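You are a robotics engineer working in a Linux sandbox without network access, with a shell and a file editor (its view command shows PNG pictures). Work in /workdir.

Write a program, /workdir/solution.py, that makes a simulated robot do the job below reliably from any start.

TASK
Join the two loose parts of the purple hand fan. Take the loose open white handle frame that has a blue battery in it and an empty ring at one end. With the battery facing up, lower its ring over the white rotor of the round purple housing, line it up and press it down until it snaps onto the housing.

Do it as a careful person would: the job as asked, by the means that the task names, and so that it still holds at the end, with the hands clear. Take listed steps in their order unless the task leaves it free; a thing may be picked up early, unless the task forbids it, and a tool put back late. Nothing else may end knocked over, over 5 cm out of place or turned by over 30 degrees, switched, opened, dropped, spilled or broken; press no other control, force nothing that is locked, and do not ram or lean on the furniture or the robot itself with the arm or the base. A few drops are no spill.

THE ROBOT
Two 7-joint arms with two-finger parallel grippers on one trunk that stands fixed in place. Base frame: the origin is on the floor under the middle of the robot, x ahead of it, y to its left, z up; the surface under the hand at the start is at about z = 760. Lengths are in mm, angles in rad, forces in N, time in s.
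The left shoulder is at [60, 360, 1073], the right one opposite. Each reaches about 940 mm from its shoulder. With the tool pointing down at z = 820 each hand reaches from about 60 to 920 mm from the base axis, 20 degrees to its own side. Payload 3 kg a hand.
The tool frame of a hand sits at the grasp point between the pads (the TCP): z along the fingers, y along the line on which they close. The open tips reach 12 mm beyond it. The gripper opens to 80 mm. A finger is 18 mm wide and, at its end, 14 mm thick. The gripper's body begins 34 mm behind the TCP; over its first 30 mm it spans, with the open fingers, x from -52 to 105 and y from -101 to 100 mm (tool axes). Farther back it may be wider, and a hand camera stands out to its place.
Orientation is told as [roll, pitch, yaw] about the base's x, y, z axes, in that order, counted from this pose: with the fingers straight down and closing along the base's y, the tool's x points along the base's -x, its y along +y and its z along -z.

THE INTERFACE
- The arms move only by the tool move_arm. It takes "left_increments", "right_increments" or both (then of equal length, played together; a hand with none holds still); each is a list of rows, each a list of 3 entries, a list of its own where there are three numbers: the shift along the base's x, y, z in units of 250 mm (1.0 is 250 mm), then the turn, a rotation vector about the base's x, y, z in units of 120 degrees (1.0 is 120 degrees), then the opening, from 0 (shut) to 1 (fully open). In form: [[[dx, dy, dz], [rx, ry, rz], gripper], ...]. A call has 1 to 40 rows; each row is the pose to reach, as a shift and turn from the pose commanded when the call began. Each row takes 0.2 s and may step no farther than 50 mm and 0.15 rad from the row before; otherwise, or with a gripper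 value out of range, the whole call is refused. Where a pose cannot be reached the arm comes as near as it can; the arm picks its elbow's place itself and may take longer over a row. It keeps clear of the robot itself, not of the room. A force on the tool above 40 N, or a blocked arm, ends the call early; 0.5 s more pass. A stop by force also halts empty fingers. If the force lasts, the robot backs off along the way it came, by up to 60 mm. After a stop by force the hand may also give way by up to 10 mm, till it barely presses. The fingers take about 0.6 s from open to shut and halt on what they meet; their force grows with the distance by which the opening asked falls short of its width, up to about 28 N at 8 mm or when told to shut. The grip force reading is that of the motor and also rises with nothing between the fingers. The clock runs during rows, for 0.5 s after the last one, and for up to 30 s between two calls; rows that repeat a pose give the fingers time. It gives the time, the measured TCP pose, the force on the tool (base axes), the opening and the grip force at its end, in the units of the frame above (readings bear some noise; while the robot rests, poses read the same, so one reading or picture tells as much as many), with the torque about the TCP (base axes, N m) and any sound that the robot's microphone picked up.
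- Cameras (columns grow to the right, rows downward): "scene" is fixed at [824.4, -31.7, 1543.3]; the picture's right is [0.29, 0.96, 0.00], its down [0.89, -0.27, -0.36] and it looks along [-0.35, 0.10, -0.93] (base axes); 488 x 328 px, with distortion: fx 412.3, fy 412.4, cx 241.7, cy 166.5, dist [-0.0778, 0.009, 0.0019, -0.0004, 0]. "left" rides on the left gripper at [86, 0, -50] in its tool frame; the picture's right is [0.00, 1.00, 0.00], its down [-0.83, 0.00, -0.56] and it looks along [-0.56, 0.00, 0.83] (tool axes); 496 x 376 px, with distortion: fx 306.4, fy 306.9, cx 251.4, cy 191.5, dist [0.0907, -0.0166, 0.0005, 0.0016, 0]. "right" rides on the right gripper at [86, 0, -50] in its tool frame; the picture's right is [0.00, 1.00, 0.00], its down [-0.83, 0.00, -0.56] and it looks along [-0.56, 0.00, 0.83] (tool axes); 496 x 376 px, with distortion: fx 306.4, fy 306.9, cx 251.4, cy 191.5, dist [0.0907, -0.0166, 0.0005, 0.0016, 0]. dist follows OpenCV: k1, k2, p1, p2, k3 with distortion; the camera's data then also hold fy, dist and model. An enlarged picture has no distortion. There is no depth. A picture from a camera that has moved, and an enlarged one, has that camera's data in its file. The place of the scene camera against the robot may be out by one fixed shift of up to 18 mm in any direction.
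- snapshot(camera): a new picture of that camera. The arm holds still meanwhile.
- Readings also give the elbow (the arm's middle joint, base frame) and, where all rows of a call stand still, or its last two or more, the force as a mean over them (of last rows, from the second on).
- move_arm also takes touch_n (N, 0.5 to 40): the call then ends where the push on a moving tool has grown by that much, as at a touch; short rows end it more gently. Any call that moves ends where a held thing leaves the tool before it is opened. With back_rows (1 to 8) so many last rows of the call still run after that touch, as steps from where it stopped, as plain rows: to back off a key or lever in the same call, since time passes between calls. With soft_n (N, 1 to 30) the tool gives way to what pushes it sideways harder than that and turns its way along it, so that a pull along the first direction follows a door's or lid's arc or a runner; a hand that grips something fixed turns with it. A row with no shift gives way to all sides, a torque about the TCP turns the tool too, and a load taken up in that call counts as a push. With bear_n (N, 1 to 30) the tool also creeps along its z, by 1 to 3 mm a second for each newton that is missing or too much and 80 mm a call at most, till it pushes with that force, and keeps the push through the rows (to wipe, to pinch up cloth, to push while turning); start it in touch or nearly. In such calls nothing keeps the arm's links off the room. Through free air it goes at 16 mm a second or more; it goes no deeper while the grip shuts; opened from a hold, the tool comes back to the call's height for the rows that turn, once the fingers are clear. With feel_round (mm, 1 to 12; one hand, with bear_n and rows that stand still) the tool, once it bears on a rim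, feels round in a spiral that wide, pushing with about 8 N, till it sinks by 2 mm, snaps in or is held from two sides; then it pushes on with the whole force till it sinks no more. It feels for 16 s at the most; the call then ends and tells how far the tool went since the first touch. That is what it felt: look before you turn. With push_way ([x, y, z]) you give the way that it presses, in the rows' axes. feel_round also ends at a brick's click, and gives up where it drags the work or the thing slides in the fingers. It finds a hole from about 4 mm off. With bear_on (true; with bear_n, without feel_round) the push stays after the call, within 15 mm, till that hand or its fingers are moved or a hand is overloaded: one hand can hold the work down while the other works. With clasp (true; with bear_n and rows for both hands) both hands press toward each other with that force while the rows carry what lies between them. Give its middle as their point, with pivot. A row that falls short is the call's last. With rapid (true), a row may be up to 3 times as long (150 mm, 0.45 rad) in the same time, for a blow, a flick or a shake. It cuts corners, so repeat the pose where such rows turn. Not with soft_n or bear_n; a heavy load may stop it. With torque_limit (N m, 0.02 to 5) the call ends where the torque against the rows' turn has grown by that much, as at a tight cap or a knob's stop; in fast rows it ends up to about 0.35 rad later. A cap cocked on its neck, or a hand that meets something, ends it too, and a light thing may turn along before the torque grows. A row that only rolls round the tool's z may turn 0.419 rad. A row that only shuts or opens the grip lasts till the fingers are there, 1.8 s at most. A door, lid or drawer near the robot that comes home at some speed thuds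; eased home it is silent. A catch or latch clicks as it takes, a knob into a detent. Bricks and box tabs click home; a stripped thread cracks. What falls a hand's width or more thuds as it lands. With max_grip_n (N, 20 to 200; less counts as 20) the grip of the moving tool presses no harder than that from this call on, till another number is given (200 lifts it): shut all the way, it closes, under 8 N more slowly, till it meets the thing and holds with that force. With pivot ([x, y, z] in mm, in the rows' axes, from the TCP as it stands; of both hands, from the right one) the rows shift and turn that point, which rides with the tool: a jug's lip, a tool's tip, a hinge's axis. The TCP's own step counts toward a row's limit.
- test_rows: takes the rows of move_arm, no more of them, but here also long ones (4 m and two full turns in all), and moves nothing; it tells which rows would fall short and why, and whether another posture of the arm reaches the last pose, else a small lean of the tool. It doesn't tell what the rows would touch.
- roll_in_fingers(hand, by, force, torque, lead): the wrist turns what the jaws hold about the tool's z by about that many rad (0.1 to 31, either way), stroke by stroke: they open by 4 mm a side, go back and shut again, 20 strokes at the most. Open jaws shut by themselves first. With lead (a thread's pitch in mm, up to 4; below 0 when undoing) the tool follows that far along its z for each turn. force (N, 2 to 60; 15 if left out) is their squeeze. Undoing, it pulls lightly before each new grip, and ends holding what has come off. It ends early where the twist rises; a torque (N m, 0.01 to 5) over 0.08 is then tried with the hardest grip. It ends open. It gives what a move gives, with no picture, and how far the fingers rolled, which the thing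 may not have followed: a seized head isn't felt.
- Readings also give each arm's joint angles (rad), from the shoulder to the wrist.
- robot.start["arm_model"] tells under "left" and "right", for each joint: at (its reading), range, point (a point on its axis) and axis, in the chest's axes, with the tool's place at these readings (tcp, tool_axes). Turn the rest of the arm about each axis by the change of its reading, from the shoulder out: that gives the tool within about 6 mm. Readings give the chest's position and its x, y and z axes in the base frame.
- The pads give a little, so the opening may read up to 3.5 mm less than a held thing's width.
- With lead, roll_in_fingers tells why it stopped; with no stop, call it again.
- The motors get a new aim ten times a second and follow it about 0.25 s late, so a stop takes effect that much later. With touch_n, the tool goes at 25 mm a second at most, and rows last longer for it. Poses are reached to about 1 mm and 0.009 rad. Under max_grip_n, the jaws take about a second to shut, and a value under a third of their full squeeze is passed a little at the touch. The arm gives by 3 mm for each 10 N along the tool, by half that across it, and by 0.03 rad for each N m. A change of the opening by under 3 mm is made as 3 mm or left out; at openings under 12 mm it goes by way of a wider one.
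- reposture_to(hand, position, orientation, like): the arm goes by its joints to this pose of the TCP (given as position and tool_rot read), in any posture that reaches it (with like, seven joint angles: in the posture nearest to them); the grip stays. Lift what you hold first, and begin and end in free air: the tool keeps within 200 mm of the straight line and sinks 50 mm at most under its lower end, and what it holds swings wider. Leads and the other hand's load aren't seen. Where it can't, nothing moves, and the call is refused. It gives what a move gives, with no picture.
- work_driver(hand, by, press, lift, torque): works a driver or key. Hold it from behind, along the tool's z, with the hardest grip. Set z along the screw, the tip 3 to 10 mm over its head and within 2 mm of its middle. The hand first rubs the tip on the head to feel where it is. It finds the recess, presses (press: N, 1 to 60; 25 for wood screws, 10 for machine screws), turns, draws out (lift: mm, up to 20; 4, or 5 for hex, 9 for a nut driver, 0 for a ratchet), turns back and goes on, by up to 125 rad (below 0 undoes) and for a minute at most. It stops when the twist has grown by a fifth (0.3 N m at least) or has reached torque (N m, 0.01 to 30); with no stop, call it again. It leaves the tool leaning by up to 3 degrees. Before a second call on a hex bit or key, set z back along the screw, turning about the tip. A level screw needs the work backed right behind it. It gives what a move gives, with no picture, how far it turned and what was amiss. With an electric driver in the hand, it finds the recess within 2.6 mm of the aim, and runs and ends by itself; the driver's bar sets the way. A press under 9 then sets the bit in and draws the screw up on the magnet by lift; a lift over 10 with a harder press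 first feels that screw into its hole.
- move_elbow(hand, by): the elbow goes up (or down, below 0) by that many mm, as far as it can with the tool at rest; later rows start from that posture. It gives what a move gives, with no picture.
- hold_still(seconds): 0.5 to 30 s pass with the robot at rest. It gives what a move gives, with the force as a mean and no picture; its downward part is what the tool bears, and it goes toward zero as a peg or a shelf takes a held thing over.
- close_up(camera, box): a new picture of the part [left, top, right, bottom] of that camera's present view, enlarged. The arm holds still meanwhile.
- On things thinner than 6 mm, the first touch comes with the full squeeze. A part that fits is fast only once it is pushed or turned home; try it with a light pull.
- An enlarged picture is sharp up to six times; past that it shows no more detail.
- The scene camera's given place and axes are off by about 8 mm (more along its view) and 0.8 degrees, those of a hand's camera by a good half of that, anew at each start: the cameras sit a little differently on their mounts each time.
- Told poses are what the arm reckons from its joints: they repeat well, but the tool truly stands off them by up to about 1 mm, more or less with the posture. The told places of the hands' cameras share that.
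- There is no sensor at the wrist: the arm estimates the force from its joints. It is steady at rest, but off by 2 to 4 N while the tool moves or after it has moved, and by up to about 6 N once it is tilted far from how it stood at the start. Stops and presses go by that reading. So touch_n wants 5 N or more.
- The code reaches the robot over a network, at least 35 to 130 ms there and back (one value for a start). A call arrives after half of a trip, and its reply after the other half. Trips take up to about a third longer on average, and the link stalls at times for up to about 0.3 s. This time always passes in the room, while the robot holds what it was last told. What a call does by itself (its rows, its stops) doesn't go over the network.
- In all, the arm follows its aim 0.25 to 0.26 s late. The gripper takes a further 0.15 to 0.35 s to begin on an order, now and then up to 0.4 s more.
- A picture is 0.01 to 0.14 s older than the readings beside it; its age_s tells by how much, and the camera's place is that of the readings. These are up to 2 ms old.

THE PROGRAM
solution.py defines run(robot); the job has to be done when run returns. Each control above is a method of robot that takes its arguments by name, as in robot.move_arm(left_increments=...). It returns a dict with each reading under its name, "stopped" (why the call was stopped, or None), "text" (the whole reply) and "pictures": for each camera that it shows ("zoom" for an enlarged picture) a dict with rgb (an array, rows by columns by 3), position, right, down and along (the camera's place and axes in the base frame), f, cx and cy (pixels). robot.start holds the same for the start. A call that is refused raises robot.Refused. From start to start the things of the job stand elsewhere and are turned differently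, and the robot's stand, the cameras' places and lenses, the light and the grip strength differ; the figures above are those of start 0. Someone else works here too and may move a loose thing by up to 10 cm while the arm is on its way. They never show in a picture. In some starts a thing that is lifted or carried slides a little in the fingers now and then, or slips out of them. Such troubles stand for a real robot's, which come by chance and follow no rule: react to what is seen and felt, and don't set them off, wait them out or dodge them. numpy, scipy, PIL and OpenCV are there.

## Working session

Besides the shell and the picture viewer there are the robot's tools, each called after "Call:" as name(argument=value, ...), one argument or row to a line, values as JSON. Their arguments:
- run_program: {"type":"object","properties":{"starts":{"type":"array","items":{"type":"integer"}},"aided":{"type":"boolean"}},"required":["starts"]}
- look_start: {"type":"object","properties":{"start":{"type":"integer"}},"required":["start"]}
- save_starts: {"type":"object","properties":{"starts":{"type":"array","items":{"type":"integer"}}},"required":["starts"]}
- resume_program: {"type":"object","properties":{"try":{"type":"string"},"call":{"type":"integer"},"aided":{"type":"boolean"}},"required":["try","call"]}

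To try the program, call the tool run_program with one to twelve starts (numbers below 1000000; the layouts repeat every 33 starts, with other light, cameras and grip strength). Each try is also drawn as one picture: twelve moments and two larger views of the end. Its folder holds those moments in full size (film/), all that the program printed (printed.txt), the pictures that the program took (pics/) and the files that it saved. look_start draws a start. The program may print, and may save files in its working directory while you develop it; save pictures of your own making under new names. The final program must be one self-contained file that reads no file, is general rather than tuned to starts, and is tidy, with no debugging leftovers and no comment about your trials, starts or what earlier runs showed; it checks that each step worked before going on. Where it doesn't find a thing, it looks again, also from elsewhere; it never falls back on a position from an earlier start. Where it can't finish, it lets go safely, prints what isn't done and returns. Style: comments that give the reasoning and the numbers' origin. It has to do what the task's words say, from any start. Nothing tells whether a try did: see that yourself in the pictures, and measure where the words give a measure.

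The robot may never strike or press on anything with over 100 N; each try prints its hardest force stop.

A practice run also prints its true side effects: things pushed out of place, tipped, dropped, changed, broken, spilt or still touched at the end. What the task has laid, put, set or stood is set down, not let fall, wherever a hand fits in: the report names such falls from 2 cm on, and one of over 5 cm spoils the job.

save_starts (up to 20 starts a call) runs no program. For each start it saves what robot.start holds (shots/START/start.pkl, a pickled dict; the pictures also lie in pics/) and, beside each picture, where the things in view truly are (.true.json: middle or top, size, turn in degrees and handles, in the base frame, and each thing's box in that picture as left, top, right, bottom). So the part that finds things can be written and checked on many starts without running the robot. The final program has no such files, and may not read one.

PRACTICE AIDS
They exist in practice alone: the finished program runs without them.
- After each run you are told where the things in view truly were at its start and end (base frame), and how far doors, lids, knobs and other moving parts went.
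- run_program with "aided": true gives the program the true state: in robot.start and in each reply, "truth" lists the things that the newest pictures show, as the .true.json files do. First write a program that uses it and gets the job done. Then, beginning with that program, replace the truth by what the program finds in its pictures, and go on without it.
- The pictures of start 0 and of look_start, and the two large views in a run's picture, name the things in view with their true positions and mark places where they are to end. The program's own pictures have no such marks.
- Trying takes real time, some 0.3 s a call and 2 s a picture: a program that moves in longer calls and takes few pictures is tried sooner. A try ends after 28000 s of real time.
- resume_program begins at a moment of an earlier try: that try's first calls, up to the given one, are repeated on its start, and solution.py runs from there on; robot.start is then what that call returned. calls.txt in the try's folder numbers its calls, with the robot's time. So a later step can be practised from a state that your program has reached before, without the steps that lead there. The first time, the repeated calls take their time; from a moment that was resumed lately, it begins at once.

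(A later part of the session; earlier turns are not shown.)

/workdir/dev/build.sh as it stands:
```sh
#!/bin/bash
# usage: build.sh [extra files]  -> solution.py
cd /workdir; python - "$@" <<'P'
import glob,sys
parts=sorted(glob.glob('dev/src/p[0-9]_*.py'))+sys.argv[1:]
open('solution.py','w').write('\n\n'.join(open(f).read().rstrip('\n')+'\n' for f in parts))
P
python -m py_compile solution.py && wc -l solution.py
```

```bash
cd /workdir && cp dev/final_candidate_7.py solution.py; grep -A12 "PLAN" runs/123_start282/log.txt | grep -v "fit_\|battery" | cut -c1-190 | head -30
```

```text
  PLAN (12.0, 'right', 0, np.False_, None) room 0
pass_frame_on t 189.9 cpu 20
  REST (array([ 815.68, -294.04,  760.39,    0.  ,    0.  ,   95.  ]), 'right', 0, 112)
pick_frame t 189.9 cpu 23
     move r 19 [721.15 -37.72 852.5 ] [-10.  12.] err [-0.35  0.42  0.  ] F [0.4, -0.2, 1.2] gap 80.0 q3 0.18 q7 0.613    
   learn [668.23 -28.69 760.39   0.     0.    -9.89] L [0. 0. 0. 0. 0. 0.] R [ 2.12 -2.95  8.96  0.03  0.04 -0.  ] table 760.39
     move r 3 [778.56 -47.94 845.89] [-9.89  0.  ] err [-0.16  0.44 -0.09] F [-0.7, -0.9, 0.7] gap 46.0 q3 0.112 q7 0.621    
     move r 2 [778.56 -47.94 800.89] [-9.89  0.  ] err [-0.46 -0.26 -0.69] F [1.6, 0.7, -0.1] gap 46.0 q3 0.106 q7 0.621    
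     move r 6 [778.56 -47.94 775.89] [-9.89  0.  ] err [-0.16 -0.36 -0.19] F [0.3, -0.5, -0.1] gap 46.0 q3 0.103 q7 0.62    
     move r 5 [778.56 -47.94 775.89] [-9.89  0.  ] err [-0.26 -0.06 -0.09] F [0.7, -0.6, 1.0] gap 33.2 q3 0.101 q7 0.621    
put_frame_down t 211.3 cpu 24
carry t 211.3 cpu 24
--
  PLAN (0.0, 'right', 0, np.True_, None) room 0
pick_frame t 223.6 cpu 25
     move r 6 [ 810.8  -238.25  852.5 ] [95. 12.] err [-0.3   0.05  0.2 ] F [1.0, 0.3, 0.3] gap 80.0 q3 0.295 q7 -1.222    
   learn [ 815.4  -293.65  760.39    0.      0.     95.22] L [0. 0. 0. 0. 0. 0.] R [ 2.12 -3.    9.04  0.02  0.04 -0.  ] table 760.39
     move r 3 [ 810.31 -237.88  845.89] [95.22  0.  ] err [-0.11 -0.32  0.31] F [0.8, 0.4, -0.1] gap 46.0 q3 0.394 q7 -1.328    
     move r 2 [ 810.31 -237.88  800.89] [95.22  0.  ] err [-0.41  0.18 -0.69] F [0.4, -0.4, 0.2] gap 46.0 q3 0.374 q7 -1.323    
     move r 6 [ 810.31 -237.88  775.89] [95.22  0.  ] err [ 0.19  0.08 -0.39] F [1.7, -0.1, 0.8] gap 46.0 q3 0.363 q7 -1.325    
     move r 5 [ 810.31 -237.88  775.89] [95.22  0.  ] err [-0.31 -0.12 -0.29] F [1.2, -1.8, 0.1] gap 33.2 q3 0.363 q7 -1.325    
carry t 232.4 cpu 25
     move r 18 [727.   -53.44 830.89] [54.77  0.  ] err [  61.7  -136.56  -38.19] F [1.2, 0.9, -0.6] gap 0.0 q3 0.375 q7 -1.056 stopped in row 5 (right hand): the held thing left the tool; t
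clear_hands t 234.3 cpu 26
     move r 5 [ 788.7 -190.   792.7] [84.68  0.4 ] err [0.  0.2 0.1] F [1.0, 0.3, -0.3] gap 0.0 q3 0.374 q7 -1.058    
--
  PLAN (0.0, 'right', 0, np.True_, None) room 0
pick_frame t 268.0 cpu 40
     move r 20 [ 804.72 -226.2   852.5 ] [90. 12.] err [-0.42  0.2   0.2 ] F [1.1, 0.3, -0.2] gap 80.0 q3 -0.009 q7 -1.243    
   learn [ 804.81 -282.15  760.39    0.      0.     91.16] L [0. 0. 0. 0. 0. 0.] R [ 2.04 -3.19  8.99 -0.    0.04 -0.  ] table 760.39
```

```bash
cd /workdir && cat > solution.py <<'E'
def run(robot):
    robot.hold_still(seconds=1)
E
```

```text
(no output)
```

Call:
resume_program(
  try="118_start282",
  call=79,
)

```text
start 282: the program ran to its end; ended at 161 s after 1 calls; force stops 0; side effects: plug was pushed out of place; picture: runs/124_start282/film.png
truly, at the start (base frame, mm): motor housing middle [695.0, -88.0, 773.0], turned 119.0 degrees; square hanging loop middle [629.0, -226.0, 761.0], turned 159.0 degrees; small screw middle [505.0, -445.0, 761.0], turned -159.0 degrees; small screw middle [525.0, -444.0, 761.0], turned -123.0 degrees; small screw middle [523.0, -453.0, 761.0], turned 50.0 degrees; small screw middle [504.0, -459.0, 761.0], turned 36.0 degrees; small screw middle [518.0, -462.0, 761.0], turned 115.0 degrees; driver lever middle [448.0, -514.0, 802.0], turned to -0.0 degrees (shut 0.0, open 7.0); small screw middle [515.0, -471.0, 761.0], turned -162.0 degrees; electric screwdriver middle [440.0, -510.0, 778.0], turned -116.0 degrees; screw tray middle [670.0, -408.0, 773.0], turned -129.0 degrees; fan rotor middle [695.0, -88.0, 793.0], turned to 0.0 degrees (shut 0.0, open 360.0); driver bit middle [539.0, -559.0, 778.0], turned to 0.0 degrees (shut 0.0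, open 360.0); screw tray middle [745.0, -360.0, 773.0], turned -131.0 degrees; cooling plate middle [735.0, -111.0, 762.0], turned 53.0 degrees; motor lead middle [726.0, -62.0, 775.0]
truly, at the end (base frame, mm): motor housing middle [694.0, -99.0, 773.0], turned 144.0 degrees; fan rotor middle [694.0, -99.0, 793.0], turned to -0.3 degrees (shut 0.0, open 360.0); motor lead middle [728.0, -74.0, 774.0]; battery cell middle [752.0, -43.0, 771.0], turned 80.0 degrees; handle frame middle [718.0, -37.0, 771.0], turned 80.0 degrees; motor plug middle [754.0, -74.0, 765.0], turned 33.0 degrees; cooling plate middle [734.0, -112.0, 762.0], turned 57.0 degrees; round hanging loop middle [835.0, -112.0, 769.0], turned -115.0 degrees; rear shell middle [914.0, -149.0, 793.0], turned -115.0 degrees; handle frame middle [914.0, -149.0, 781.0], turned -115.0 degrees; square hanging loop middle [629.0, -226.0, 761.0], turned 159.0 degrees; fan rotor middle [960.0, -171.0, 796.0], turned to -0.0 degrees (shut 0.0, open 360.0); cooling plate middle [949.0, -134.0, 762.0], turned -153.0 degrees; rear shell middle [734.0, 622.0, 663.0], turned 135.0 degrees; hand fan middle [962.0, -172.0, 776.0], turned -115.0 degrees; rear shell middle [711.0, 671.0, 663.0], turned -45.0 degrees
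truly, parts that move: driver lever turns from 0 (shut) to 7 (open) degrees: -0 at the start, -0 to -0 on the way, -0 at the end; fan rotor turns from 0 (shut) to 360 (open) degrees: 0 at the start, 0 to 0 on the way, 0 at the end; driver bit turns from 0 (shut) to 360 (open) degrees: 0 at the start, 0 to 0 on the way, 0 at the end; fan rotor turns from 0 (shut) to 360 (open) degrees: -0.3 at the start, -0.3 to -0.3 on the way, -0.3 at the end; fan rotor turns from 0 (shut) to 360 (open) degrees: -0 at the start, -0 to -0 on the way, -0 at the end
```

```bash
cd /workdir && cp dev/final_candidate_7.py solution.py
```

```text
(no output)
```

```bash
cd /workdir && cat > solution.py <<'E'
def run(robot):
    r = robot.hold_still(seconds=0.5)
    print(r["right_position"], r["right_finger_gap"])
E
```

```text
(no output)
```

Call:
resume_program(
  try="118_start282",
  call=70,
)

```text
start 282: the program ran to its end; ended at 149 s after 1 calls; force stops 0; side effects: plug was pushed out of place; frame is still touched; picture: runs/125_start282/film.png
truly, at the start (base frame, mm): motor housing middle [695.0, -88.0, 773.0], turned 119.0 degrees; square hanging loop middle [629.0, -226.0, 761.0], turned 159.0 degrees; small screw middle [505.0, -445.0, 761.0], turned -159.0 degrees; small screw middle [525.0, -444.0, 761.0], turned -123.0 degrees; small screw middle [523.0, -453.0, 761.0], turned 50.0 degrees; small screw middle [504.0, -459.0, 761.0], turned 36.0 degrees; small screw middle [518.0, -462.0, 761.0], turned 115.0 degrees; driver lever middle [448.0, -514.0, 802.0], turned to -0.0 degrees (shut 0.0, open 7.0); small screw middle [515.0, -471.0, 761.0], turned -162.0 degrees; electric screwdriver middle [440.0, -510.0, 778.0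], turned -116.0 degrees; screw tray middle [670.0, -408.0, 773.0], turned -129.0 degrees; fan rotor middle [695.0, -88.0, 793.0], turned to 0.0 degrees (shut 0.0, open 360.0); driver bit middle [539.0, -559.0, 778.0], turned to 0.0 degrees (shut 0.0, open 360.0); screw tray middle [745.0, -360.0, 773.0], turned -131.0 degrees; cooling plate middle [735.0, -111.0, 762.0], turned 53.0 degrees; motor lead middle [726.0, -62.0, 775.0]
truly, at the end (base frame, mm): motor housing middle [694.0, -99.0, 773.0], turned 144.0 degrees; handle frame middle [723.0, -31.0, 771.0], turned 83.0 degrees; battery cell middle [758.0, -35.0, 772.0], turned 83.0 degrees; fan button middle [711.0, -13.0, 769.0], slid to -0.0 (shut 0.0, open 1.0); motor lead middle [728.0, -74.0, 774.0]; motor plug middle [754.0, -74.0, 765.0], turned 33.0 degrees; cooling plate middle [734.0, -112.0, 762.0], turned 57.0 degrees; round hanging loop middle [835.0, -112.0, 769.0], turned -115.0 degrees; handle frame middle [914.0, -149.0, 781.0], turned -115.0 degrees; square hanging loop middle [629.0, -226.0, 761.0], turned 159.0 degrees; rear shell middle [914.0, -149.0, 793.0], turned -115.0 degrees; cooling plate middle [949.0, -134.0, 762.0], turned -153.0 degrees; fan rotor middle [960.0, -171.0, 796.0], turned to -0.0 degrees (shut 0.0, open 360.0); hand fan middle [962.0, -172.0, 776.0], turned -115.0 degrees; screw tray middle [745.0, -360.0, 773.0], turned -131.0 degrees; screw tray middle [670.0, -408.0, 773.0], turned -129.0 degrees
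truly, parts that move: driver lever turns from 0 (shut) to 7 (open) degrees: -0 at the start, -0 to -0 on the way, -0 at the end; fan rotor turns from 0 (shut) to 360 (open) degrees: 0 at the start, 0 to 0 on the way, -0 at the end; driver bit turns from 0 (shut) to 360 (open) degrees: 0 at the start, 0 to 0 on the way, 0 at the end; fan rotor turns from 0 (shut) to 360 (open) degrees: 0.2 at the start, 0.1 to 0.2 on the way, 0.1 at the end; fan rotor turns from 0 (shut) to 360 (open) degrees: -0 at the start, -0 to -0 on the way, -0 at the end; fan rotor turns from 0 (shut) to 360 (open) degrees: -0.3 at the start, -0.3 to -0.3 on the way, -0.3 at the end; fan button slides from 0 (shut) to 1 (open) mm: -0 at the start, -0 to -0 on the way, -0 at the end
[742.8, -35.0, 778.7] 33.2
```

```bash
cd /workdir && cp dev/final_candidate_7.py solution.py
```

```text
(no output)
```

```bash
cd /workdir && dev/build.sh && cp solution.py dev/final_candidate_8.py && diff dev/final_candidate_7.py solution.py; awk 'length>120' solution.py | wc -l
```

```text
1782 solution.py
25c25
< LEAD = np.concatenate([np.linspace([30, 0, 0], [42, 0, 0], 5), np.linspace([42, 0, 0], [56, 24, 0], 10)])
---
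> LEAD_LEGS, LEAD_BEND = (12, 28), RAD(60)
457a458,472
> def trace_lead(views, housing):
>     """Points of the motor's red lead, its plug last; a shift or a knock swings its two legs about."""
>     shapes = block(RAD(np.arange(-45, 46, 15)), RAD(np.arange(-108, 121, 4)), [0])[:, :2]
>     links = [np.repeat([2 * way(angle) for angle in shape], np.array(LEAD_LEGS) // 2, 0) for shape in shapes]
>     leads = place(housing, np.cumsum(links, 1) + [RIM_OUT, 0, 0])
>     on_red = 0
>     for view in views:
>         red, blue = tints(view.rgb)
>         # The lead reads about 1, brown cardboard under 0.4. It arches about 9 mm over the table.
>         off = ndimage.distance_transform_edt(np.minimum(red, red - blue) < 0.5) / pixels_per_mm(view, housing.p)
>         on_red = np.maximum(on_red, view.lay_flat(leads + 9 * UP, np.exp(-off / 4).astype(np.float32))[0])
>     # Where something covers the lead, it is taken to lie as usual.
>     return leads[(on_red.mean(1) + 0.05 * np.cos(shapes - [0, LEAD_BEND]).sum(1)).argmax()]
> 
> 
979,980c994,995
<     def __init__(self, arms, table_map, housing, frame):
<         self.arms, self.map, self.housing, self.frame = arms, table_map, housing, frame
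---
>     def __init__(self, arms, table_map, housing, lead, frame):
>         self.arms, self.map, self.housing, self.lead, self.frame = arms, table_map, housing, lead, frame
1006,1009c1021,1027
<         # A finger that pinches the lead against the handle drags the housing and rolls the plug over.
<         u, v, _ = place(inverse(frame), place(self.housing, LEAD)).T
<         pinches = ((abs(u - hold.at) < 13) & (abs(v) < NARROW / 2 + 9)).any()
<         return self.hand_cost(hold.arm, holding(frame, hold), NARROW, self.in_things_or_housing) + 2 * DETOUR * pinches
---
>         # A finger that pinches the lead against the handle drags the housing, and one that so much
>         # as grazes the 7 mm plug rolls it over. Under the handle both are out of its way.
>         u, v, _ = np.abs(place(inverse(frame), self.lead) - [hold.at, 0, 0]).T
>         meets = (u < 13) & (v < NARROW / 2 + 9)
>         meets[-1] = u[-1] < 17 and v[-1] < NARROW / 2 + 19
>         harm = 2 * DETOUR * (meets & (v > WALL_OUT - 4)).any()
>         return self.hand_cost(hold.arm, holding(frame, hold), NARROW, self.in_things_or_housing) + harm
1136c1154
<             free &= np.linalg.norm(points - place(self.housing, LEAD[-1]), axis=2).min(1) > 12
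---
>             free &= np.linalg.norm(points - self.lead[-1], axis=2).min(1) > 12
1177c1195
<         self.housing = self.frame = None      # where they were last seen
---
>         self.housing = self.lead = self.frame = None      # where they were last seen
1208c1226
<         return Planner(self.arms, self.map, self.housing, self.frame)
---
>         return Planner(self.arms, self.map, self.housing, self.lead, self.frame)
1341c1359,1363
<         return again and self.mounts.learn([first, second], [fit.pose, again.pose], RIM_Z)
---
>         if again is None:
>             return None
>         found = self.mounts.learn([first, second], [fit.pose, again.pose], RIM_Z)
>         self.lead = trace_lead([self.mounts.correct(view) for view in (first, second)], found)
>         return found
0
```

Call:
run_program(
  starts=[288,289,290,291,292,293,294,295,296,297,298,299],
)

```text
start 288: the program ran to its end; ended at 148 s after 68 calls; force stops 0; side effects: none; picture: runs/126_start288/film.png
truly, at the start (base frame, mm): motor housing middle [805.0, -283.0, 773.0], turned -124.0 degrees; small screw middle [550.0, -450.0, 761.0], turned 16.0 degrees; small screw middle [557.0, -473.0, 761.0], turned 36.0 degrees; small screw middle [541.0, -480.0, 761.0], turned -159.0 degrees; small screw middle [553.0, -486.0, 761.0], turned -118.0 degrees; small screw middle [539.0, -494.0, 761.0], turned 36.0 degrees; square hanging loop middle [664.0, -262.0, 761.0], turned 159.0 degrees; small screw middle [553.0, -498.0, 761.0], turned 115.0 degrees; driver lever middle [484.0, -550.0, 802.0], turned to -0.0 degrees (shut 0.0, open 7.0); small screw middle [550.0, -507.0, 761.0], turned -162.0 degrees; small screw middle [559.0, -507.0, 761.0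], turned 126.0 degrees; electric screwdriver middle [475.0, -546.0, 778.0], turned -116.0 degrees; screw tray middle [705.0, -443.0, 773.0], turned -129.0 degrees; motor plug middle [745.0, -271.0, 763.0], turned -136.0 degrees; motor lead middle [767.0, -266.0, 775.0]; driver bit middle [574.0, -595.0, 778.0], turned to 0.0 degrees (shut 0.0, open 360.0)
truly, at the end (base frame, mm): motor housing middle [805.0, -282.0, 776.0], turned -124.0 degrees; driver lever middle [484.0, -550.0, 802.0], turned to -0.0 degrees (shut 0.0, open 7.0); driver bit middle [574.0, -595.0, 778.0], turned to 0.0 degrees (shut 0.0, open 360.0); small screw middle [591.0, -517.0, 761.0], turned 141.0 degrees; small screw middle [567.0, -507.0, 761.0], turned -166.0 degrees; small screw middle [559.0, -507.0, 761.0], turned 126.0 degrees; electric screwdriver middle [475.0, -546.0, 778.0], turned -116.0 degrees; small screw middle [574.0, -499.0, 761.0], turned -6.0 degrees; small screw middle [561.0, -501.0, 761.0], turned -26.0 degrees; small screw middle [550.0, -507.0, 761.0], turned -162.0 degrees; small screw middle [562.0, -498.0, 761.0], turned 150.0 degrees; small screw middle [579.0, -493.0, 761.0], turned -67.0 degrees; small screw middle [573.0, -494.0, 761.0], turned 142.0 degrees; small screw middle [562.0, -494.0, 761.0], turned -23.0 degrees; small screw middle [587.0, -492.0, 761.0], turned -94.0 degrees; small screw middle [553.0, -498.0, 761.0], turned 115.0 degrees
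truly, parts that move: driver lever turns from 0 (shut) to 7 (open) degrees: -0 at the start, -0 to -0 on the way, -0 at the end; driver bit turns from 0 (shut) to 360 (open) degrees: 0 at the start, 0 to 0 on the way, 0 at the end; fan rotor turns from 0 (shut) to 360 (open) degrees: 0 at the start, 0 to 0 on the way, 0 at the end; fan rotor turns from 0 (shut) to 360 (open) degrees: -0 at the start, -0 to -0 on the way, -0 at the end; fan button slides from 0 (shut) to 1 (open) mm: -0 at the start, -0 to -0 on the way, -0 at the end; fan rotor turns from 0 (shut) to 360 (open) degrees: -0 at the start, -0 to -0 on the way, -0 at the end; vane wheel turns from 0 (shut) to 360 (open) degrees: 0 at the start, 0 to 0 on the way, 0 at the end; fan rotor turns from 0 (shut) to 360 (open) degrees: -0 at the start, -0.2 to -0 on the way, -0.2 at the end
The frame is snapped onto the housing.

start 289: the program ran to its end; ended at 125 s after 65 calls; force stops 0; side effects: none; picture: runs/126_start289/film.png
truly, at the start (base frame, mm): motor housing middle [844.0, -304.0, 773.0], turned -38.0 degrees; square hanging loop middle [593.0, -262.0, 761.0], turned 159.0 degrees; small screw middle [479.0, -450.0, 761.0], turned 16.0 degrees; small screw middle [486.0, -473.0, 761.0], turned 36.0 degrees; small screw middle [494.0, -477.0, 761.0], turned -109.0 degrees; small screw middle [490.0, -479.0, 761.0], turned -123.0 degrees; small screw middle [470.0, -480.0, 761.0], turned -159.0 degrees; small screw middle [482.0, -486.0, 761.0], turned -118.0 degrees; small screw middle [495.0, -487.0, 761.0], turned 71.0 degrees; small screw middle [488.0, -488.0, 761.0], turned 50.0 degrees; small screw middle [500.0, -487.0, 761.0], turned 28.0 degrees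; small screw middle [469.0, -494.0, 761.0], turned 36.0 degrees; small screw middle [491.0, -494.0, 761.0], turned -23.0 degrees; small screw middle [502.0, -494.0, 761.0], turned 142.0 degrees; small screw middle [509.0, -493.0, 761.0], turned -67.0 degrees; small screw middle [517.0, -492.0, 761.0], turned -94.0 degrees
truly, at the end (base frame, mm): motor housing middle [843.0, -292.0, 776.0], turned -12.0 degrees; driver bit middle [504.0, -595.0, 778.0], turned to 0.0 degrees (shut 0.0, open 360.0); small screw middle [521.0, -524.0, 761.0], turned -149.0 degrees; small screw middle [521.0, -517.0, 761.0], turned 141.0 degrees; small screw middle [526.0, -507.0, 761.0], turned -124.0 degrees; driver lever middle [413.0, -550.0, 802.0], turned to -0.0 degrees (shut 0.0, open 7.0); screw tray middle [634.0, -443.0, 773.0], turned -129.0 degrees; electric screwdriver middle [405.0, -546.0, 778.0], turned -116.0 degrees; screw tray middle [709.0, -396.0, 773.0], turned -131.0 degrees; air speed tester middle [457.0, -821.0, 778.0], turned -135.0 degrees; vane wheel middle [525.0, -836.0, 783.0], turned to 0.0 degrees (shut 0.0, open 360.0); fan rotor middle [301.0, -683.0, 796.0], turned to -0.0 degrees (shut 0.0, open 360.0); rear shell middle [263.0, -650.0, 793.0], turned -131.0 degrees; battery cell middle [826.0, -377.0, 777.0], turned -11.0 degrees; square hanging loop middle [593.0, -262.0, 761.0], turned 159.0 degrees; hand fan middle [303.0, -685.0, 776.0], turned -131.0 degrees
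truly, parts that move: fan rotor turns from 0 (shut) to 360 (open) degrees: 0 at the start, 0 to 0 on the way, 0 at the end; fan rotor turns from 0 (shut) to 360 (open) degrees: -0 at the start, -0 to -0 on the way, -0 at the end; fan button slides from 0 (shut) to 1 (open) mm: -0 at the start, -0 to -0 on the way, -0 at the end; fan rotor turns from 0 (shut) to 360 (open) degrees: -0 at the start, -0.1 to 0.1 on the way, -0 at the end; long carton flap turns from 0 (shut) to 180 (open) degrees: 215.6 at the start, 215.6 to 215.6 on the way, 215.6 at the end; fan rotor turns from 0 (shut) to 360 (open) degrees: 0 at the start, -0.1 to 0.1 on the way, -0.1 at the end; fan rotor turns from 0 (shut) to 360 (open) degrees: -0 at the start, -0 to -0 on the way, -0 at the end; fan rotor turns from 0 (shut) to 360 (open) degrees: 0 at the start, 0 to 0 on the way, 0 at the end
The frame is snapped onto the housing.

start 290: the program ran to its end; ended at 209 s after 92 calls; force stops 0; side effects: none; picture: runs/126_start290/film.png
truly, at the start (base frame, mm): motor housing middle [851.0, -253.0, 773.0], turned 82.0 degrees; battery cell middle [768.0, 38.0, 772.0], turned -135.0 degrees; handle frame middle [793.0, 14.0, 771.0], turned -135.0 degrees; driver lever middle [448.0, -515.0, 802.0], turned to -0.0 degrees (shut 0.0, open 7.0); electric screwdriver middle [440.0, -510.0, 778.0], turned -116.0 degrees; round hanging loop middle [835.0, -112.0, 769.0], turned -115.0 degrees; driver bit middle [539.0, -559.0, 778.0], turned to 0.0 degrees (shut 0.0, open 360.0); square hanging loop middle [629.0, -226.0, 761.0], turned 159.0 degrees; screw tray middle [670.0, -408.0, 773.0], turned -129.0 degrees; long carton flap middle [699.0, 371.0,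 648.0], turned to 215.6 degrees (shut 0.0, open 180.0); handle frame middle [914.0, -150.0, 781.0], turned -115.0 degrees; screw tray middle [745.0, -360.0, 773.0], turned -131.0 degrees; rear shell middle [299.0, -615.0, 793.0], turned -131.0 degrees; rear shell middle [914.0, -150.0, 793.0], turned -115.0 degrees; outer carton flap middle [707.0, 368.0, 622.0], turned to 213.6 degrees (shut 0.0, open 180.0); handle frame middle [299.0, -615.0, 781.0], turned -131.0 degrees
truly, at the end (base frame, mm): motor housing middle [846.0, -261.0, 776.0], turned 96.0 degrees; driver bit middle [539.0, -559.0, 778.0], turned to 0.0 degrees (shut 0.0, open 360.0); driver lever middle [448.0, -515.0, 802.0], turned to -0.0 degrees (shut 0.0, open 7.0); small screw middle [556.0, -489.0, 761.0], turned -149.0 degrees; small screw middle [556.0, -482.0, 761.0], turned 141.0 degrees; small screw middle [561.0, -472.0, 761.0], turned -124.0 degrees; small screw middle [554.0, -468.0, 761.0], turned 91.0 degrees; small screw middle [545.0, -469.0, 761.0], turned 81.0 degrees; small screw middle [538.0, -464.0, 761.0], turned -6.0 degrees; small screw middle [552.0, -456.0, 761.0], turned -94.0 degrees; small screw middle [544.0, -457.0, 761.0], turned -67.0 degrees; electric screwdriver middle [440.0, -510.0, 778.0], turned -116.0 degrees; screw tray middle [670.0, -408.0, 773.0], turned -129.0 degrees; air speed tester middle [492.0, -786.0, 778.0], turned -135.0 degrees; vane wheel middle [560.0, -800.0, 783.0], turned to 0.0 degrees (shut 0.0, open 360.0); rear shell middle [299.0, -615.0, 793.0], turned -131.0 degrees
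truly, parts that move: driver lever turns from 0 (shut) to 7 (open) degrees: -0 at the start, -0 to -0 on the way, -0 at the end; driver bit turns from 0 (shut) to 360 (open) degrees: 0 at the start, 0 to 0 on the way, 0 at the end; long carton flap turns from 0 (shut) to 180 (open) degrees: 215.6 at the start, 215.6 to 215.6 on the way, 215.6 at the end; outer carton flap turns from 0 (shut) to 180 (open) degrees: 213.6 at the start, 213.6 to 213.6 on the way, 213.6 at the end; fan rotor turns from 0 (shut) to 360 (open) degrees: 0 at the start, 0 to 0 on the way, 0 at the end; fan rotor turns from 0 (shut) to 360 (open) degrees: -0 at the start, -0 to -0 on the way, -0 at the end; vane wheel turns from 0 (shut) to 360 (open) degrees: 0 at the start, 0 to 0 on the way, 0 at the end; fan rotor turns from 0 (shut) to 360 (open) degrees: 0 at the start, -0.6 to 0 on the way, -0.6 at the end
Trouble: the ring is not where the hand should hold it.
The frame is snapped onto the housing.

start 291: the program ran to its end; ended at 131 s after 61 calls; force stops 0; side effects: none; picture: runs/126_start291/film.png
truly, at the start (base frame, mm): motor housing middle [716.0, -221.0, 773.0], turned -128.0 degrees; fan rotor middle [716.0, -221.0, 793.0], turned to 0.0 degrees (shut 0.0, open 360.0); small screw middle [550.0, -379.0, 761.0], turned 16.0 degrees; small screw middle [557.0, -402.0, 761.0], turned 36.0 degrees; small screw middle [565.0, -407.0, 761.0], turned -109.0 degrees; small screw middle [560.0, -408.0, 761.0], turned -123.0 degrees; small screw middle [571.0, -416.0, 761.0], turned 28.0 degrees; small screw middle [566.0, -416.0, 761.0], turned 71.0 degrees; motor lead middle [680.0, -202.0, 775.0]; screw tray middle [705.0, -373.0, 773.0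], turned -129.0 degrees; small screw middle [559.0, -417.0, 761.0], turned 50.0 degrees; small screw middle [553.0, -415.0, 761.0], turned -118.0 degrees; small screw middle [541.0, -409.0, 761.0], turned -159.0 degrees; small screw middle [573.0, -423.0, 761.0], turned 142.0 degrees; small screw middle [562.0, -423.0, 761.0], turned -23.0 degrees; small screw middle [574.0, -428.0, 761.0], turned -6.0 degrees
truly, at the end (base frame, mm): motor housing middle [716.0, -221.0, 776.0], turned -129.0 degrees; driver bit middle [574.0, -524.0, 778.0], turned to 0.0 degrees (shut 0.0, open 360.0); electric screwdriver middle [475.0, -475.0, 778.0], turned -116.0 degrees; small screw middle [591.0, -453.0, 761.0], turned -149.0 degrees; small screw middle [591.0, -447.0, 761.0], turned 141.0 degrees; small screw middle [597.0, -437.0, 761.0], turned -124.0 degrees; small screw middle [567.0, -436.0, 761.0], turned -166.0 degrees; small screw middle [559.0, -437.0, 761.0], turned 126.0 degrees; small screw middle [581.0, -433.0, 761.0], turned 81.0 degrees; small screw middle [590.0, -432.0, 761.0], turned 91.0 degrees; small screw middle [561.0, -430.0, 761.0], turned -26.0 degrees; small screw middle [574.0, -428.0, 761.0], turned -6.0 degrees; small screw middle [563.0, -427.0, 761.0], turned 150.0 degrees; small screw middle [579.0, -422.0, 761.0], turned -67.0 degrees; small screw middle [573.0, -423.0, 761.0], turned 142.0 degrees; small screw middle [562.0, -423.0, 761.0], turned -23.0 degrees
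truly, parts that move: fan rotor turns from 0 (shut) to 360 (open) degrees: 0 at the start, -0.6 to 0 on the way, -0.6 at the end; fan rotor turns from 0 (shut) to 360 (open) degrees: 0 at the start, 0 to 0 on the way, 0 at the end; fan rotor turns from 0 (shut) to 360 (open) degrees: -0 at the start, -0 to -0 on the way, -0 at the end; fan button slides from 0 (shut) to 1 (open) mm: -0 at the start, -0 to -0 on the way, -0 at the end; driver bit turns from 0 (shut) to 360 (open) degrees: 0 at the start, 0 to 0 on the way, 0 at the end; long carton flap turns from 0 (shut) to 180 (open) degrees: 215.6 at the start, 215.6 to 215.6 on the way, 215.6 at the end; driver lever turns from 0 (shut) to 7 (open) degrees: -0 at the start, -0 to -0 on the way, -0 at the end
The frame is snapped onto the housing.

start 292: the program ran to its end; ended at 140 s after 64 calls; force stops 0; side effects: none; picture: runs/126_start292/film.png
truly, at the start (base frame, mm): motor housing middle [714.0, -181.0, 773.0], turned 145.0 degrees; small screw middle [541.0, -480.0, 761.0], turned -159.0 degrees; square hanging loop middle [664.0, -262.0, 761.0], turned 159.0 degrees; driver lever middle [484.0, -550.0, 802.0], turned to -0.0 degrees (shut 0.0, open 7.0); electric screwdriver middle [475.0, -546.0, 778.0], turned -116.0 degrees; fan rotor middle [714.0, -181.0, 793.0], turned to 0.0 degrees (shut 0.0, open 360.0); screw tray middle [705.0, -443.0, 773.0], turned -129.0 degrees; motor lead middle [731.0, -144.0, 775.0]; driver bit middle [574.0, -595.0, 778.0], turned to 0.0 degrees (shut 0.0, open 360.0); battery cell middle [803.0, 3.0, 772.0], turned -135.0 degrees; motor plug middle [726.0, -121.0, 763.0], turned 133.0 degrees; cooling plate middle [760.0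, -184.0, 762.0], turned 79.0 degrees; screw tray middle [780.0, -396.0, 773.0], turned -131.0 degrees; handle frame middle [828.0, -22.0, 771.0], turned -135.0 degrees
truly, at the end (base frame, mm): motor housing middle [715.0, -180.0, 776.0], turned 145.0 degrees; driver lever middle [484.0, -550.0, 802.0], turned to -0.0 degrees (shut 0.0, open 7.0); driver bit middle [574.0, -595.0, 778.0], turned to 0.0 degrees (shut 0.0, open 360.0); small screw middle [591.0, -524.0, 761.0], turned -149.0 degrees; small screw middle [591.0, -517.0, 761.0], turned 141.0 degrees; small screw middle [567.0, -507.0, 761.0], turned -166.0 degrees; small screw middle [559.0, -507.0, 761.0], turned 126.0 degrees; electric screwdriver middle [475.0, -546.0, 778.0], turned -116.0 degrees; small screw middle [581.0, -504.0, 761.0], turned 81.0 degrees; small screw middle [550.0, -507.0, 761.0], turned -162.0 degrees; small screw middle [561.0, -501.0, 761.0], turned -26.0 degrees; small screw middle [574.0, -499.0, 761.0], turned -6.0 degrees; small screw middle [563.0, -498.0, 761.0], turned 150.0 degrees; small screw middle [579.0, -493.0, 761.0], turned -67.0 degrees; small screw middle [573.0, -494.0, 761.0], turned 142.0 degrees; small screw middle [562.0, -494.0, 761.0], turned -23.0 degrees
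truly, parts that move: driver lever turns from 0 (shut) to 7 (open) degrees: -0 at the start, -0 to -0 on the way, -0 at the end; fan rotor turns from 0 (shut) to 360 (open) degrees: 0 at the start, 0 to 0.2 on the way, 0.1 at the end; driver bit turns from 0 (shut) to 360 (open) degrees: 0 at the start, 0 to 0 on the way, 0 at the end; fan rotor turns from 0 (shut) to 360 (open) degrees: 0 at the start, 0 to 0 on the way, 0 at the end; fan rotor turns from 0 (shut) to 360 (open) degrees: -0 at the start, -0 to -0 on the way, -0 at the end; fan button slides from 0 (shut) to 1 (open) mm: -0 at the start, -0 to -0 on the way, -0 at the end; long carton flap turns from 0 (shut) to 180 (open) degrees: 215.6 at the start, 215.6 to 215.6 on the way, 215.6 at the end; outer carton flap turns from 0 (shut) to 180 (open) degrees: 213.6 at the start, 213.6 to 213.6 on the way, 213.6 at the end
The frame is snapped onto the housing.

start 293: the program ran to its end; ended at 140 s after 69 calls; force stops 0; side effects: none; picture: runs/126_start293/film.png
truly, at the start (base frame, mm): motor housing middle [643.0, -134.0, 773.0], turned 166.0 degrees; small screw middle [479.0, -450.0, 761.0], turned 16.0 degrees; small screw middle [486.0, -473.0, 761.0], turned 36.0 degrees; square hanging loop middle [593.0, -262.0, 761.0], turned 159.0 degrees; small screw middle [495.0, -487.0, 761.0], turned 71.0 degrees; small screw middle [470.0, -480.0, 761.0], turned -159.0 degrees; small screw middle [488.0, -488.0, 761.0], turned 50.0 degrees; small screw middle [482.0, -486.0, 761.0], turned -118.0 degrees; screw tray middle [634.0, -443.0, 773.0], turned -129.0 degrees; small screw middle [517.0, -492.0, 761.0], turned -94.0 degrees; small screw middle [509.0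, -493.0, 761.0], turned -67.0 degrees; small screw middle [491.0, -494.0, 761.0], turned -23.0 degrees; small screw middle [503.0, -499.0, 761.0], turned -6.0 degrees; small screw middle [492.0, -498.0, 761.0], turned 150.0 degrees; small screw middle [483.0, -498.0, 761.0], turned 115.0 degrees; small screw middle [469.0, -494.0, 761.0], turned 36.0 degrees
truly, at the end (base frame, mm): motor housing middle [645.0, -127.0, 776.0], turned 148.0 degrees; driver bit middle [503.0, -595.0, 778.0], turned to 0.0 degrees (shut 0.0, open 360.0); small screw middle [521.0, -524.0, 761.0], turned -149.0 degrees; small screw middle [526.0, -507.0, 761.0], turned -124.0 degrees; screw tray middle [634.0, -443.0, 773.0], turned -129.0 degrees; electric screwdriver middle [405.0, -546.0, 778.0], turned -116.0 degrees; screw tray middle [709.0, -396.0, 773.0], turned -131.0 degrees; air speed tester middle [456.0, -821.0, 778.0], turned -135.0 degrees; rear shell middle [698.0, 587.0, 663.0], turned 135.0 degrees; rear shell middle [676.0, 635.0, 663.0], turned -45.0 degrees; square hanging loop middle [593.0, -262.0, 761.0], turned 159.0 degrees; rear shell middle [748.0, 563.0, 663.0], turned -45.0 degrees; rear shell middle [772.0, 516.0, 663.0], turned 135.0 degrees; rear shell middle [822.0, 493.0, 663.0], turned -45.0 degrees; long carton flap middle [664.0, 336.0, 648.0], turned to 215.6 degrees (shut 0.0, open 180.0)
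truly, parts that move: fan rotor turns from 0 (shut) to 360 (open) degrees: 0 at the start, 0 to 0 on the way, 0 at the end; fan button slides from 0 (shut) to 1 (open) mm: -0 at the start, -0 to -0 on the way, -0 at the end; fan rotor turns from 0 (shut) to 360 (open) degrees: -0 at the start, -0 to -0 on the way, -0 at the end; fan rotor turns from 0 (shut) to 360 (open) degrees: 0 at the start, -0.1 to 0.2 on the way, -0.1 at the end; long carton flap turns from 0 (shut) to 180 (open) degrees: 215.6 at the start, 215.6 to 215.6 on the way, 215.6 at the end; fan rotor turns from 0 (shut) to 360 (open) degrees: -0 at the start, -0 to 0.2 on the way, 0.2 at the end; fan rotor turns from 0 (shut) to 360 (open) degrees: -0.1 at the start, -0.1 to -0.1 on the way, -0.1 at the end; driver bit turns from 0 (shut) to 360 (open) degrees: 0 at the start, 0 to 0 on the way, 0 at the end
The frame is snapped onto the housing.

start 294: the program ran to its end; ended at 340 s after 177 calls; force stops 0; side effects: none; picture: runs/126_start294/film.png
truly, at the start (base frame, mm): motor housing middle [767.0, -110.0, 773.0], turned -56.0 degrees; square hanging loop middle [699.0, -226.0, 761.0], turned 159.0 degrees; motor lead middle [737.0, -139.0, 775.0]; motor plug middle [733.0, -161.0, 763.0], turned -69.0 degrees; fan rotor middle [767.0, -110.0, 793.0], turned to 0.0 degrees (shut 0.0, open 360.0); cooling plate middle [725.0, -90.0, 762.0], turned -122.0 degrees; screw tray middle [741.0, -408.0, 773.0], turned -129.0 degrees; small screw middle [598.0, -463.0, 761.0], turned 150.0 degrees; driver lever middle [519.0, -514.0, 802.0], turned to -0.0 degrees (shut 0.0, open 7.0); screw tray middle [815.0, -360.0, 773.0], turned -131.0 degrees; electric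 screwdriver middle [511.0, -510.0, 778.0], turned -116.0 degrees; battery cell middle [839.0, 38.0, 772.0], turned -135.0 degrees; handle frame middle [863.0, 14.0, 771.0], turned -135.0 degrees
truly, at the end (base frame, mm): motor housing middle [766.0, -111.0, 776.0], turned -56.0 degrees; driver lever middle [519.0, -514.0, 802.0], turned to -0.0 degrees (shut 0.0, open 7.0); driver bit middle [610.0, -559.0, 778.0], turned to 0.0 degrees (shut 0.0, open 360.0); electric screwdriver middle [511.0, -510.0, 778.0], turned -116.0 degrees; small screw middle [586.0, -471.0, 761.0], turned -162.0 degrees; small screw middle [595.0, -472.0, 761.0], turned 126.0 degrees; small screw middle [603.0, -471.0, 761.0], turned -166.0 degrees; small screw middle [596.0, -466.0, 761.0], turned -26.0 degrees; small screw middle [589.0, -462.0, 761.0], turned 115.0 degrees; small screw middle [598.0, -463.0, 761.0], turned 150.0 degrees; small screw middle [575.0, -459.0, 761.0], turned 36.0 degrees; small screw middle [598.0, -458.0, 761.0], turned -23.0 degrees; small screw middle [608.0, -458.0, 761.0], turned 142.0 degrees; small screw middle [588.0, -451.0, 761.0], turned -118.0 degrees; small screw middle [594.0, -453.0, 761.0], turned 50.0 degrees; small screw middle [615.0, -457.0, 761.0], turned -67.0 degrees
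truly, parts that move: fan rotor turns from 0 (shut) to 360 (open) degrees: 0 at the start, -0.1 to 0 on the way, -0 at the end; driver lever turns from 0 (shut) to 7 (open) degrees: -0 at the start, -0 to -0 on the way, -0 at the end; fan rotor turns from 0 (shut) to 360 (open) degrees: 0 at the start, 0 to 0 on the way, 0 at the end; fan rotor turns from 0 (shut) to 360 (open) degrees: -0 at the start, -0 to -0 on the way, -0 at the end; fan button slides from 0 (shut) to 1 (open) mm: -0 at the start, -0 to -0 on the way, -0 at the end; long carton flap turns from 0 (shut) to 180 (open) degrees: 215.6 at the start, 215.6 to 215.6 on the way, 215.6 at the end; outer carton flap turns from 0 (shut) to 180 (open) degrees: 213.6 at the start, 213.6 to 213.6 on the way, 213.6 at the end; direction slide slides from 0 (shut) to 6 (open) mm: 0 at the start, 0 to 0 on the way, 0 at the end
Trouble: the left arm was stopped: stopped in row 11 (left hand): the held thing left the tool; the commanded pose is now the measured one.
Trouble: the right arm was stopped: stopped in row 11 (right hand): the held thing left the tool; the commanded pose is now the measured one.
Trouble: the right arm was stopped: stopped in row 5 (right hand): the held thing left the tool; the commanded pose is now the measured one.
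The frame is snapped onto the housing.

start 295: the program ran to its end; ended at 141 s after 64 calls; force stops 0; side effects: none; picture: runs/126_start295/film.png
truly, at the start (base frame, mm): motor housing middle [580.0, -165.0, 773.0], turned 59.0 degrees; fan rotor middle [580.0, -165.0, 793.0], turned to 0.0 degrees (shut 0.0, open 360.0); cooling plate middle [579.0, -211.0, 762.0], turned -7.0 degrees; motor lead middle [618.0, -180.0, 775.0]; square hanging loop middle [629.0, -226.0, 761.0], turned 159.0 degrees; small screw middle [515.0, -414.0, 761.0], turned 16.0 degrees; motor plug middle [640.0, -173.0, 763.0], turned 47.0 degrees; small screw middle [521.0, -438.0, 761.0], turned 36.0 degrees; small screw middle [529.0, -442.0, 761.0], turned -109.0 degrees; small screw middle [525.0, -444.0, 761.0], turned -123.0 degrees; small screw middle [505.0, -445.0, 761.0], turned -159.0 degrees; small screw middle [530.0, -451.0, 761.0], turned 71.0 degrees; small screw middle [536.0, -452.0, 761.0], turned 28.0 degrees; small screw middle [518.0, -451.0, 761.0], turned -118.0 degrees; small screw middle [523.0, -453.0, 761.0], turned 50.0 degrees; small screw middle [552.0, -456.0, 761.0], turned -94.0 degrees
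truly, at the end (base frame, mm): motor housing middle [580.0, -165.0, 776.0], turned 61.0 degrees; driver bit middle [539.0, -559.0, 778.0], turned to 0.0 degrees (shut 0.0, open 360.0); driver lever middle [448.0, -514.0, 802.0], turned to -0.0 degrees (shut 0.0, open 7.0); small screw middle [556.0, -489.0, 761.0], turned -149.0 degrees; small screw middle [556.0, -482.0, 761.0], turned 141.0 degrees; small screw middle [562.0, -472.0, 761.0], turned -124.0 degrees; small screw middle [554.0, -468.0, 761.0], turned 91.0 degrees; small screw middle [545.0, -469.0, 761.0], turned 81.0 degrees; small screw middle [532.0, -471.0, 761.0], turned -166.0 degrees; small screw middle [538.0, -464.0, 761.0], turned -6.0 degrees; small screw middle [552.0, -456.0, 761.0], turned -94.0 degrees; small screw middle [544.0, -457.0, 761.0], turned -67.0 degrees; small screw middle [537.0, -458.0, 761.0], turned 142.0 degrees; electric screwdriver middle [440.0, -510.0, 778.0], turned -116.0 degrees; screw tray middle [670.0, -408.0, 773.0], turned -129.0 degrees; air speed tester middle [492.0, -786.0, 778.0], turned -135.0 degrees
truly, parts that move: fan rotor turns from 0 (shut) to 360 (open) degrees: 0 at the start, -3.1 to 0.1 on the way, -0 at the end; fan button slides from 0 (shut) to 1 (open) mm: -0 at the start, -0 to -0 on the way, -0 at the end; fan rotor turns from 0 (shut) to 360 (open) degrees: 0 at the start, 0 to 0 on the way, 0 at the end; fan rotor turns from 0 (shut) to 360 (open) degrees: -0 at the start, -0 to -0 on the way, -0 at the end; long carton flap turns from 0 (shut) to 180 (open) degrees: 215.6 at the start, 215.6 to 215.6 on the way, 215.6 at the end; fan rotor turns from 0 (shut) to 360 (open) degrees: -0 at the start, -0 to -0 on the way, -0 at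 the end; outer carton flap turns from 0 (shut) to 180 (open) degrees: 213.6 at the start, 213.6 to 213.6 on the way, 213.6 at the end; driver bit turns from 0 (shut) to 360 (open) degrees: 0 at the start, 0 to 0 on the way, 0 at the end
The frame is snapped onto the housing.

start 296: the program ran to its end; ended at 83 s after 47 calls; force stops 0; side effects: none; picture: runs/126_start296/film.png
truly, at the start (base frame, mm): motor housing middle [494.0, 279.0, 773.0], turned -18.0 degrees; battery cell middle [466.0, 520.0, 772.0], turned -90.0 degrees; handle frame middle [501.0, 520.0, 771.0], turned -90.0 degrees; driver lever middle [631.0, -97.0, 802.0], turned to -0.0 degrees (shut 0.0, open 7.0); direction slide middle [572.0, -117.0, 799.0], slid to 0.0 (shut 0.0, open 6.0); small screw middle [607.0, 21.0, 761.0], turned 61.0 degrees; small screw middle [640.0, 0.0, 761.0], turned 95.0 degrees; electric screwdriver middle [622.0, -100.0, 778.0], turned -71.0 degrees; round hanging loop middle [620.0, 461.0, 769.0], turned -70.0 degrees; driver bit middle [727.0, -65.0, 778.0], turned to 0.0 degrees (shut 0.0, open 360.0); fan rotor middle [494.0, 279.0, 793.0], turned to 0.0 degrees (shut 0.0, open 360.0); screw tray middle [712.0, 135.0, 773.0], turned -84.0 degrees; handle frame middle [702.0, 491.0, 781.0], turned -70.0 degrees; cooling plate middle [449.0, 269.0, 762.0], turned -84.0 degrees; rear shell middle [702.0, 491.0, 793.0], turned -70.0 degrees; cooling plate middle [716.0, 526.0, 762.0], turned -108.0 degrees
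truly, at the end (base frame, mm): motor housing middle [494.0, 277.0, 776.0], turned -18.0 degrees; rear shell middle [599.0, -548.0, 779.0], turned -92.0 degrees; fan rotor middle [636.0, -470.0, 796.0], turned to 0.0 degrees (shut 0.0, open 360.0); packed fan box middle [575.0, -655.0, 799.0], turned -90.0 degrees; motor lead middle [602.0, -473.0, 787.0]; fan button middle [601.0, -489.0, 780.0], slid to -0.0 (shut 0.0, open 1.0); motor plug middle [593.0, -465.0, 784.0], turned -88.0 degrees; battery cell middle [551.0, -473.0, 777.0], turned -88.0 degrees; handle frame middle [586.0, -472.0, 781.0], turned -88.0 degrees; rear shell middle [702.0, 491.0, 793.0], turned -70.0 degrees; open hand fan middle [638.0, -470.0, 776.0], turned -88.0 degrees; round hanging loop middle [620.0, 461.0, 769.0], turned -70.0 degrees; handle frame middle [702.0, 491.0, 781.0], turned -70.0 degrees; rear shell middle [586.0, -367.0, 793.0], turned -93.0 degrees; fan rotor middle [749.0, 508.0, 796.0], turned to -0.0 degrees (shut 0.0, open 360.0); fan button middle [599.0, -385.0, 780.0], slid to -0.0 (shut 0.0, open 1.0)
truly, parts that move: driver lever turns from 0 (shut) to 7 (open) degrees: -0 at the start, -0 to -0 on the way, -0 at the end; direction slide slides from 0 (shut) to 6 (open) mm: 0 at the start, 0 to 0 on the way, 0 at the end; driver bit turns from 0 (shut) to 360 (open) degrees: 0 at the start, 0 to 0 on the way, 0 at the end; fan rotor turns from 0 (shut) to 360 (open) degrees: 0 at the start, -0.3 to 0 on the way, -0 at the end; fan rotor turns from 0 (shut) to 360 (open) degrees: 0 at the start, 0 to 0 on the way, 0 at the end; fan rotor turns from 0 (shut) to 360 (open) degrees: -0 at the start, -0 to -0 on the way, -0 at the end; fan button slides from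 0 (shut) to 1 (open) mm: -0 at the start, -0 to -0 on the way, -0 at the end; fan rotor turns from 0 (shut) to 360 (open) degrees: -0 at the start, -0 to -0 on the way, -0 at the end
The frame is snapped onto the housing.

start 297: the program ran to its end; ended at 147 s after 66 calls; force stops 0; side effects: none; picture: runs/126_start297/film.png
truly, at the start (base frame, mm): motor housing middle [682.0, -66.0, 773.0], turned 59.0 degrees; square hanging loop middle [593.0, -262.0, 761.0], turned 159.0 degrees; small screw middle [479.0, -450.0, 761.0], turned 16.0 degrees; small screw middle [486.0, -473.0, 761.0], turned 36.0 degrees; screw tray middle [634.0, -443.0, 773.0], turned -129.0 degrees; small screw middle [494.0, -477.0, 761.0], turned -109.0 degrees; small screw middle [490.0, -479.0, 761.0], turned -123.0 degrees; small screw middle [470.0, -480.0, 761.0], turned -159.0 degrees; small screw middle [495.0, -487.0, 761.0], turned 71.0 degrees; small screw middle [500.0, -487.0, 761.0], turned 28.0 degrees; small screw middle [488.0, -488.0, 761.0], turned 50.0 degrees; small screw middle [482.0, -486.0, 761.0], turned -118.0 degrees; small screw middle [517.0, -492.0, 761.0], turned -94.0 degrees; small screw middle [509.0, -493.0, 761.0], turned -67.0 degrees; small screw middle [502.0, -494.0, 761.0], turned 142.0 degrees; small screw middle [491.0, -494.0, 761.0], turned -23.0 degrees
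truly, at the end (base frame, mm): motor housing middle [674.0, -68.0, 776.0], turned 75.0 degrees; driver bit middle [503.0, -595.0, 778.0], turned to 0.0 degrees (shut 0.0, open 360.0); small screw middle [521.0, -524.0, 761.0], turned -149.0 degrees; small screw middle [521.0, -517.0, 761.0], turned 141.0 degrees; small screw middle [526.0, -507.0, 761.0], turned -124.0 degrees; driver lever middle [413.0, -550.0, 802.0], turned to -0.0 degrees (shut 0.0, open 7.0); screw tray middle [634.0, -443.0, 773.0], turned -129.0 degrees; electric screwdriver middle [405.0, -546.0, 778.0], turned -116.0 degrees; screw tray middle [709.0, -396.0, 773.0], turned -131.0 degrees; rear shell middle [698.0, 587.0, 663.0], turned 135.0 degrees; air speed tester middle [456.0, -821.0, 778.0], turned -135.0 degrees; rear shell middle [676.0, 635.0, 663.0], turned -45.0 degrees; square hanging loop middle [593.0, -262.0, 761.0], turned 159.0 degrees; rear shell middle [748.0, 563.0, 663.0], turned -45.0 degrees; rear shell middle [772.0, 516.0, 663.0], turned 135.0 degrees; rear shell middle [822.0, 493.0, 663.0], turned -45.0 degrees
truly, parts that move: fan rotor turns from 0 (shut) to 360 (open) degrees: 0 at the start, 0 to 0 on the way, 0 at the end; fan button slides from 0 (shut) to 1 (open) mm: -0 at the start, -0 to -0 on the way, -0 at the end; fan rotor turns from 0 (shut) to 360 (open) degrees: -0 at the start, -0 to -0 on the way, -0 at the end; fan rotor turns from 0 (shut) to 360 (open) degrees: 0 at the start, 0 to 0 on the way, 0 at the end; long carton flap turns from 0 (shut) to 180 (open) degrees: 215.6 at the start, 215.6 to 215.6 on the way, 215.6 at the end; fan rotor turns from 0 (shut) to 360 (open) degrees: 0 at the start, 0 to 0 on the way, 0 at the end; fan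 rotor turns from 0 (shut) to 360 (open) degrees: 0 at the start, 0 to 0 on the way, -0 at the end; fan rotor turns from 0 (shut) to 360 (open) degrees: -0.1 at the start, -0.2 to -0.1 on the way, -0.2 at the end
The frame is snapped onto the housing.

start 298: the program ran to its end; ended at 160 s after 77 calls; force stops 0; side effects: none; picture: runs/126_start298/film.png
truly, at the start (base frame, mm): motor housing middle [830.0, -251.0, 773.0], turned 176.0 degrees; square hanging loop middle [629.0, -226.0, 761.0], turned 159.0 degrees; small screw middle [515.0, -414.0, 761.0], turned 16.0 degrees; small screw middle [521.0, -438.0, 761.0], turned 36.0 degrees; small screw middle [529.0, -442.0, 761.0], turned -109.0 degrees; small screw middle [525.0, -444.0, 761.0], turned -123.0 degrees; small screw middle [505.0, -445.0, 761.0], turned -159.0 degrees; small screw middle [530.0, -451.0, 761.0], turned 71.0 degrees; small screw middle [518.0, -451.0, 761.0], turned -118.0 degrees; small screw middle [536.0, -452.0, 761.0], turned 28.0 degrees; small screw middle [523.0, -453.0, 761.0], turned 50.0 degrees; small screw middle [537.0, -458.0, 761.0], turned 142.0 degrees; small screw middle [527.0, -458.0, 761.0], turned -23.0 degrees; small screw middle [504.0, -459.0, 761.0], turned 36.0 degrees; small screw middle [544.0, -457.0, 761.0], turned -67.0 degrees; small screw middle [552.0, -456.0, 761.0], turned -94.0 degrees
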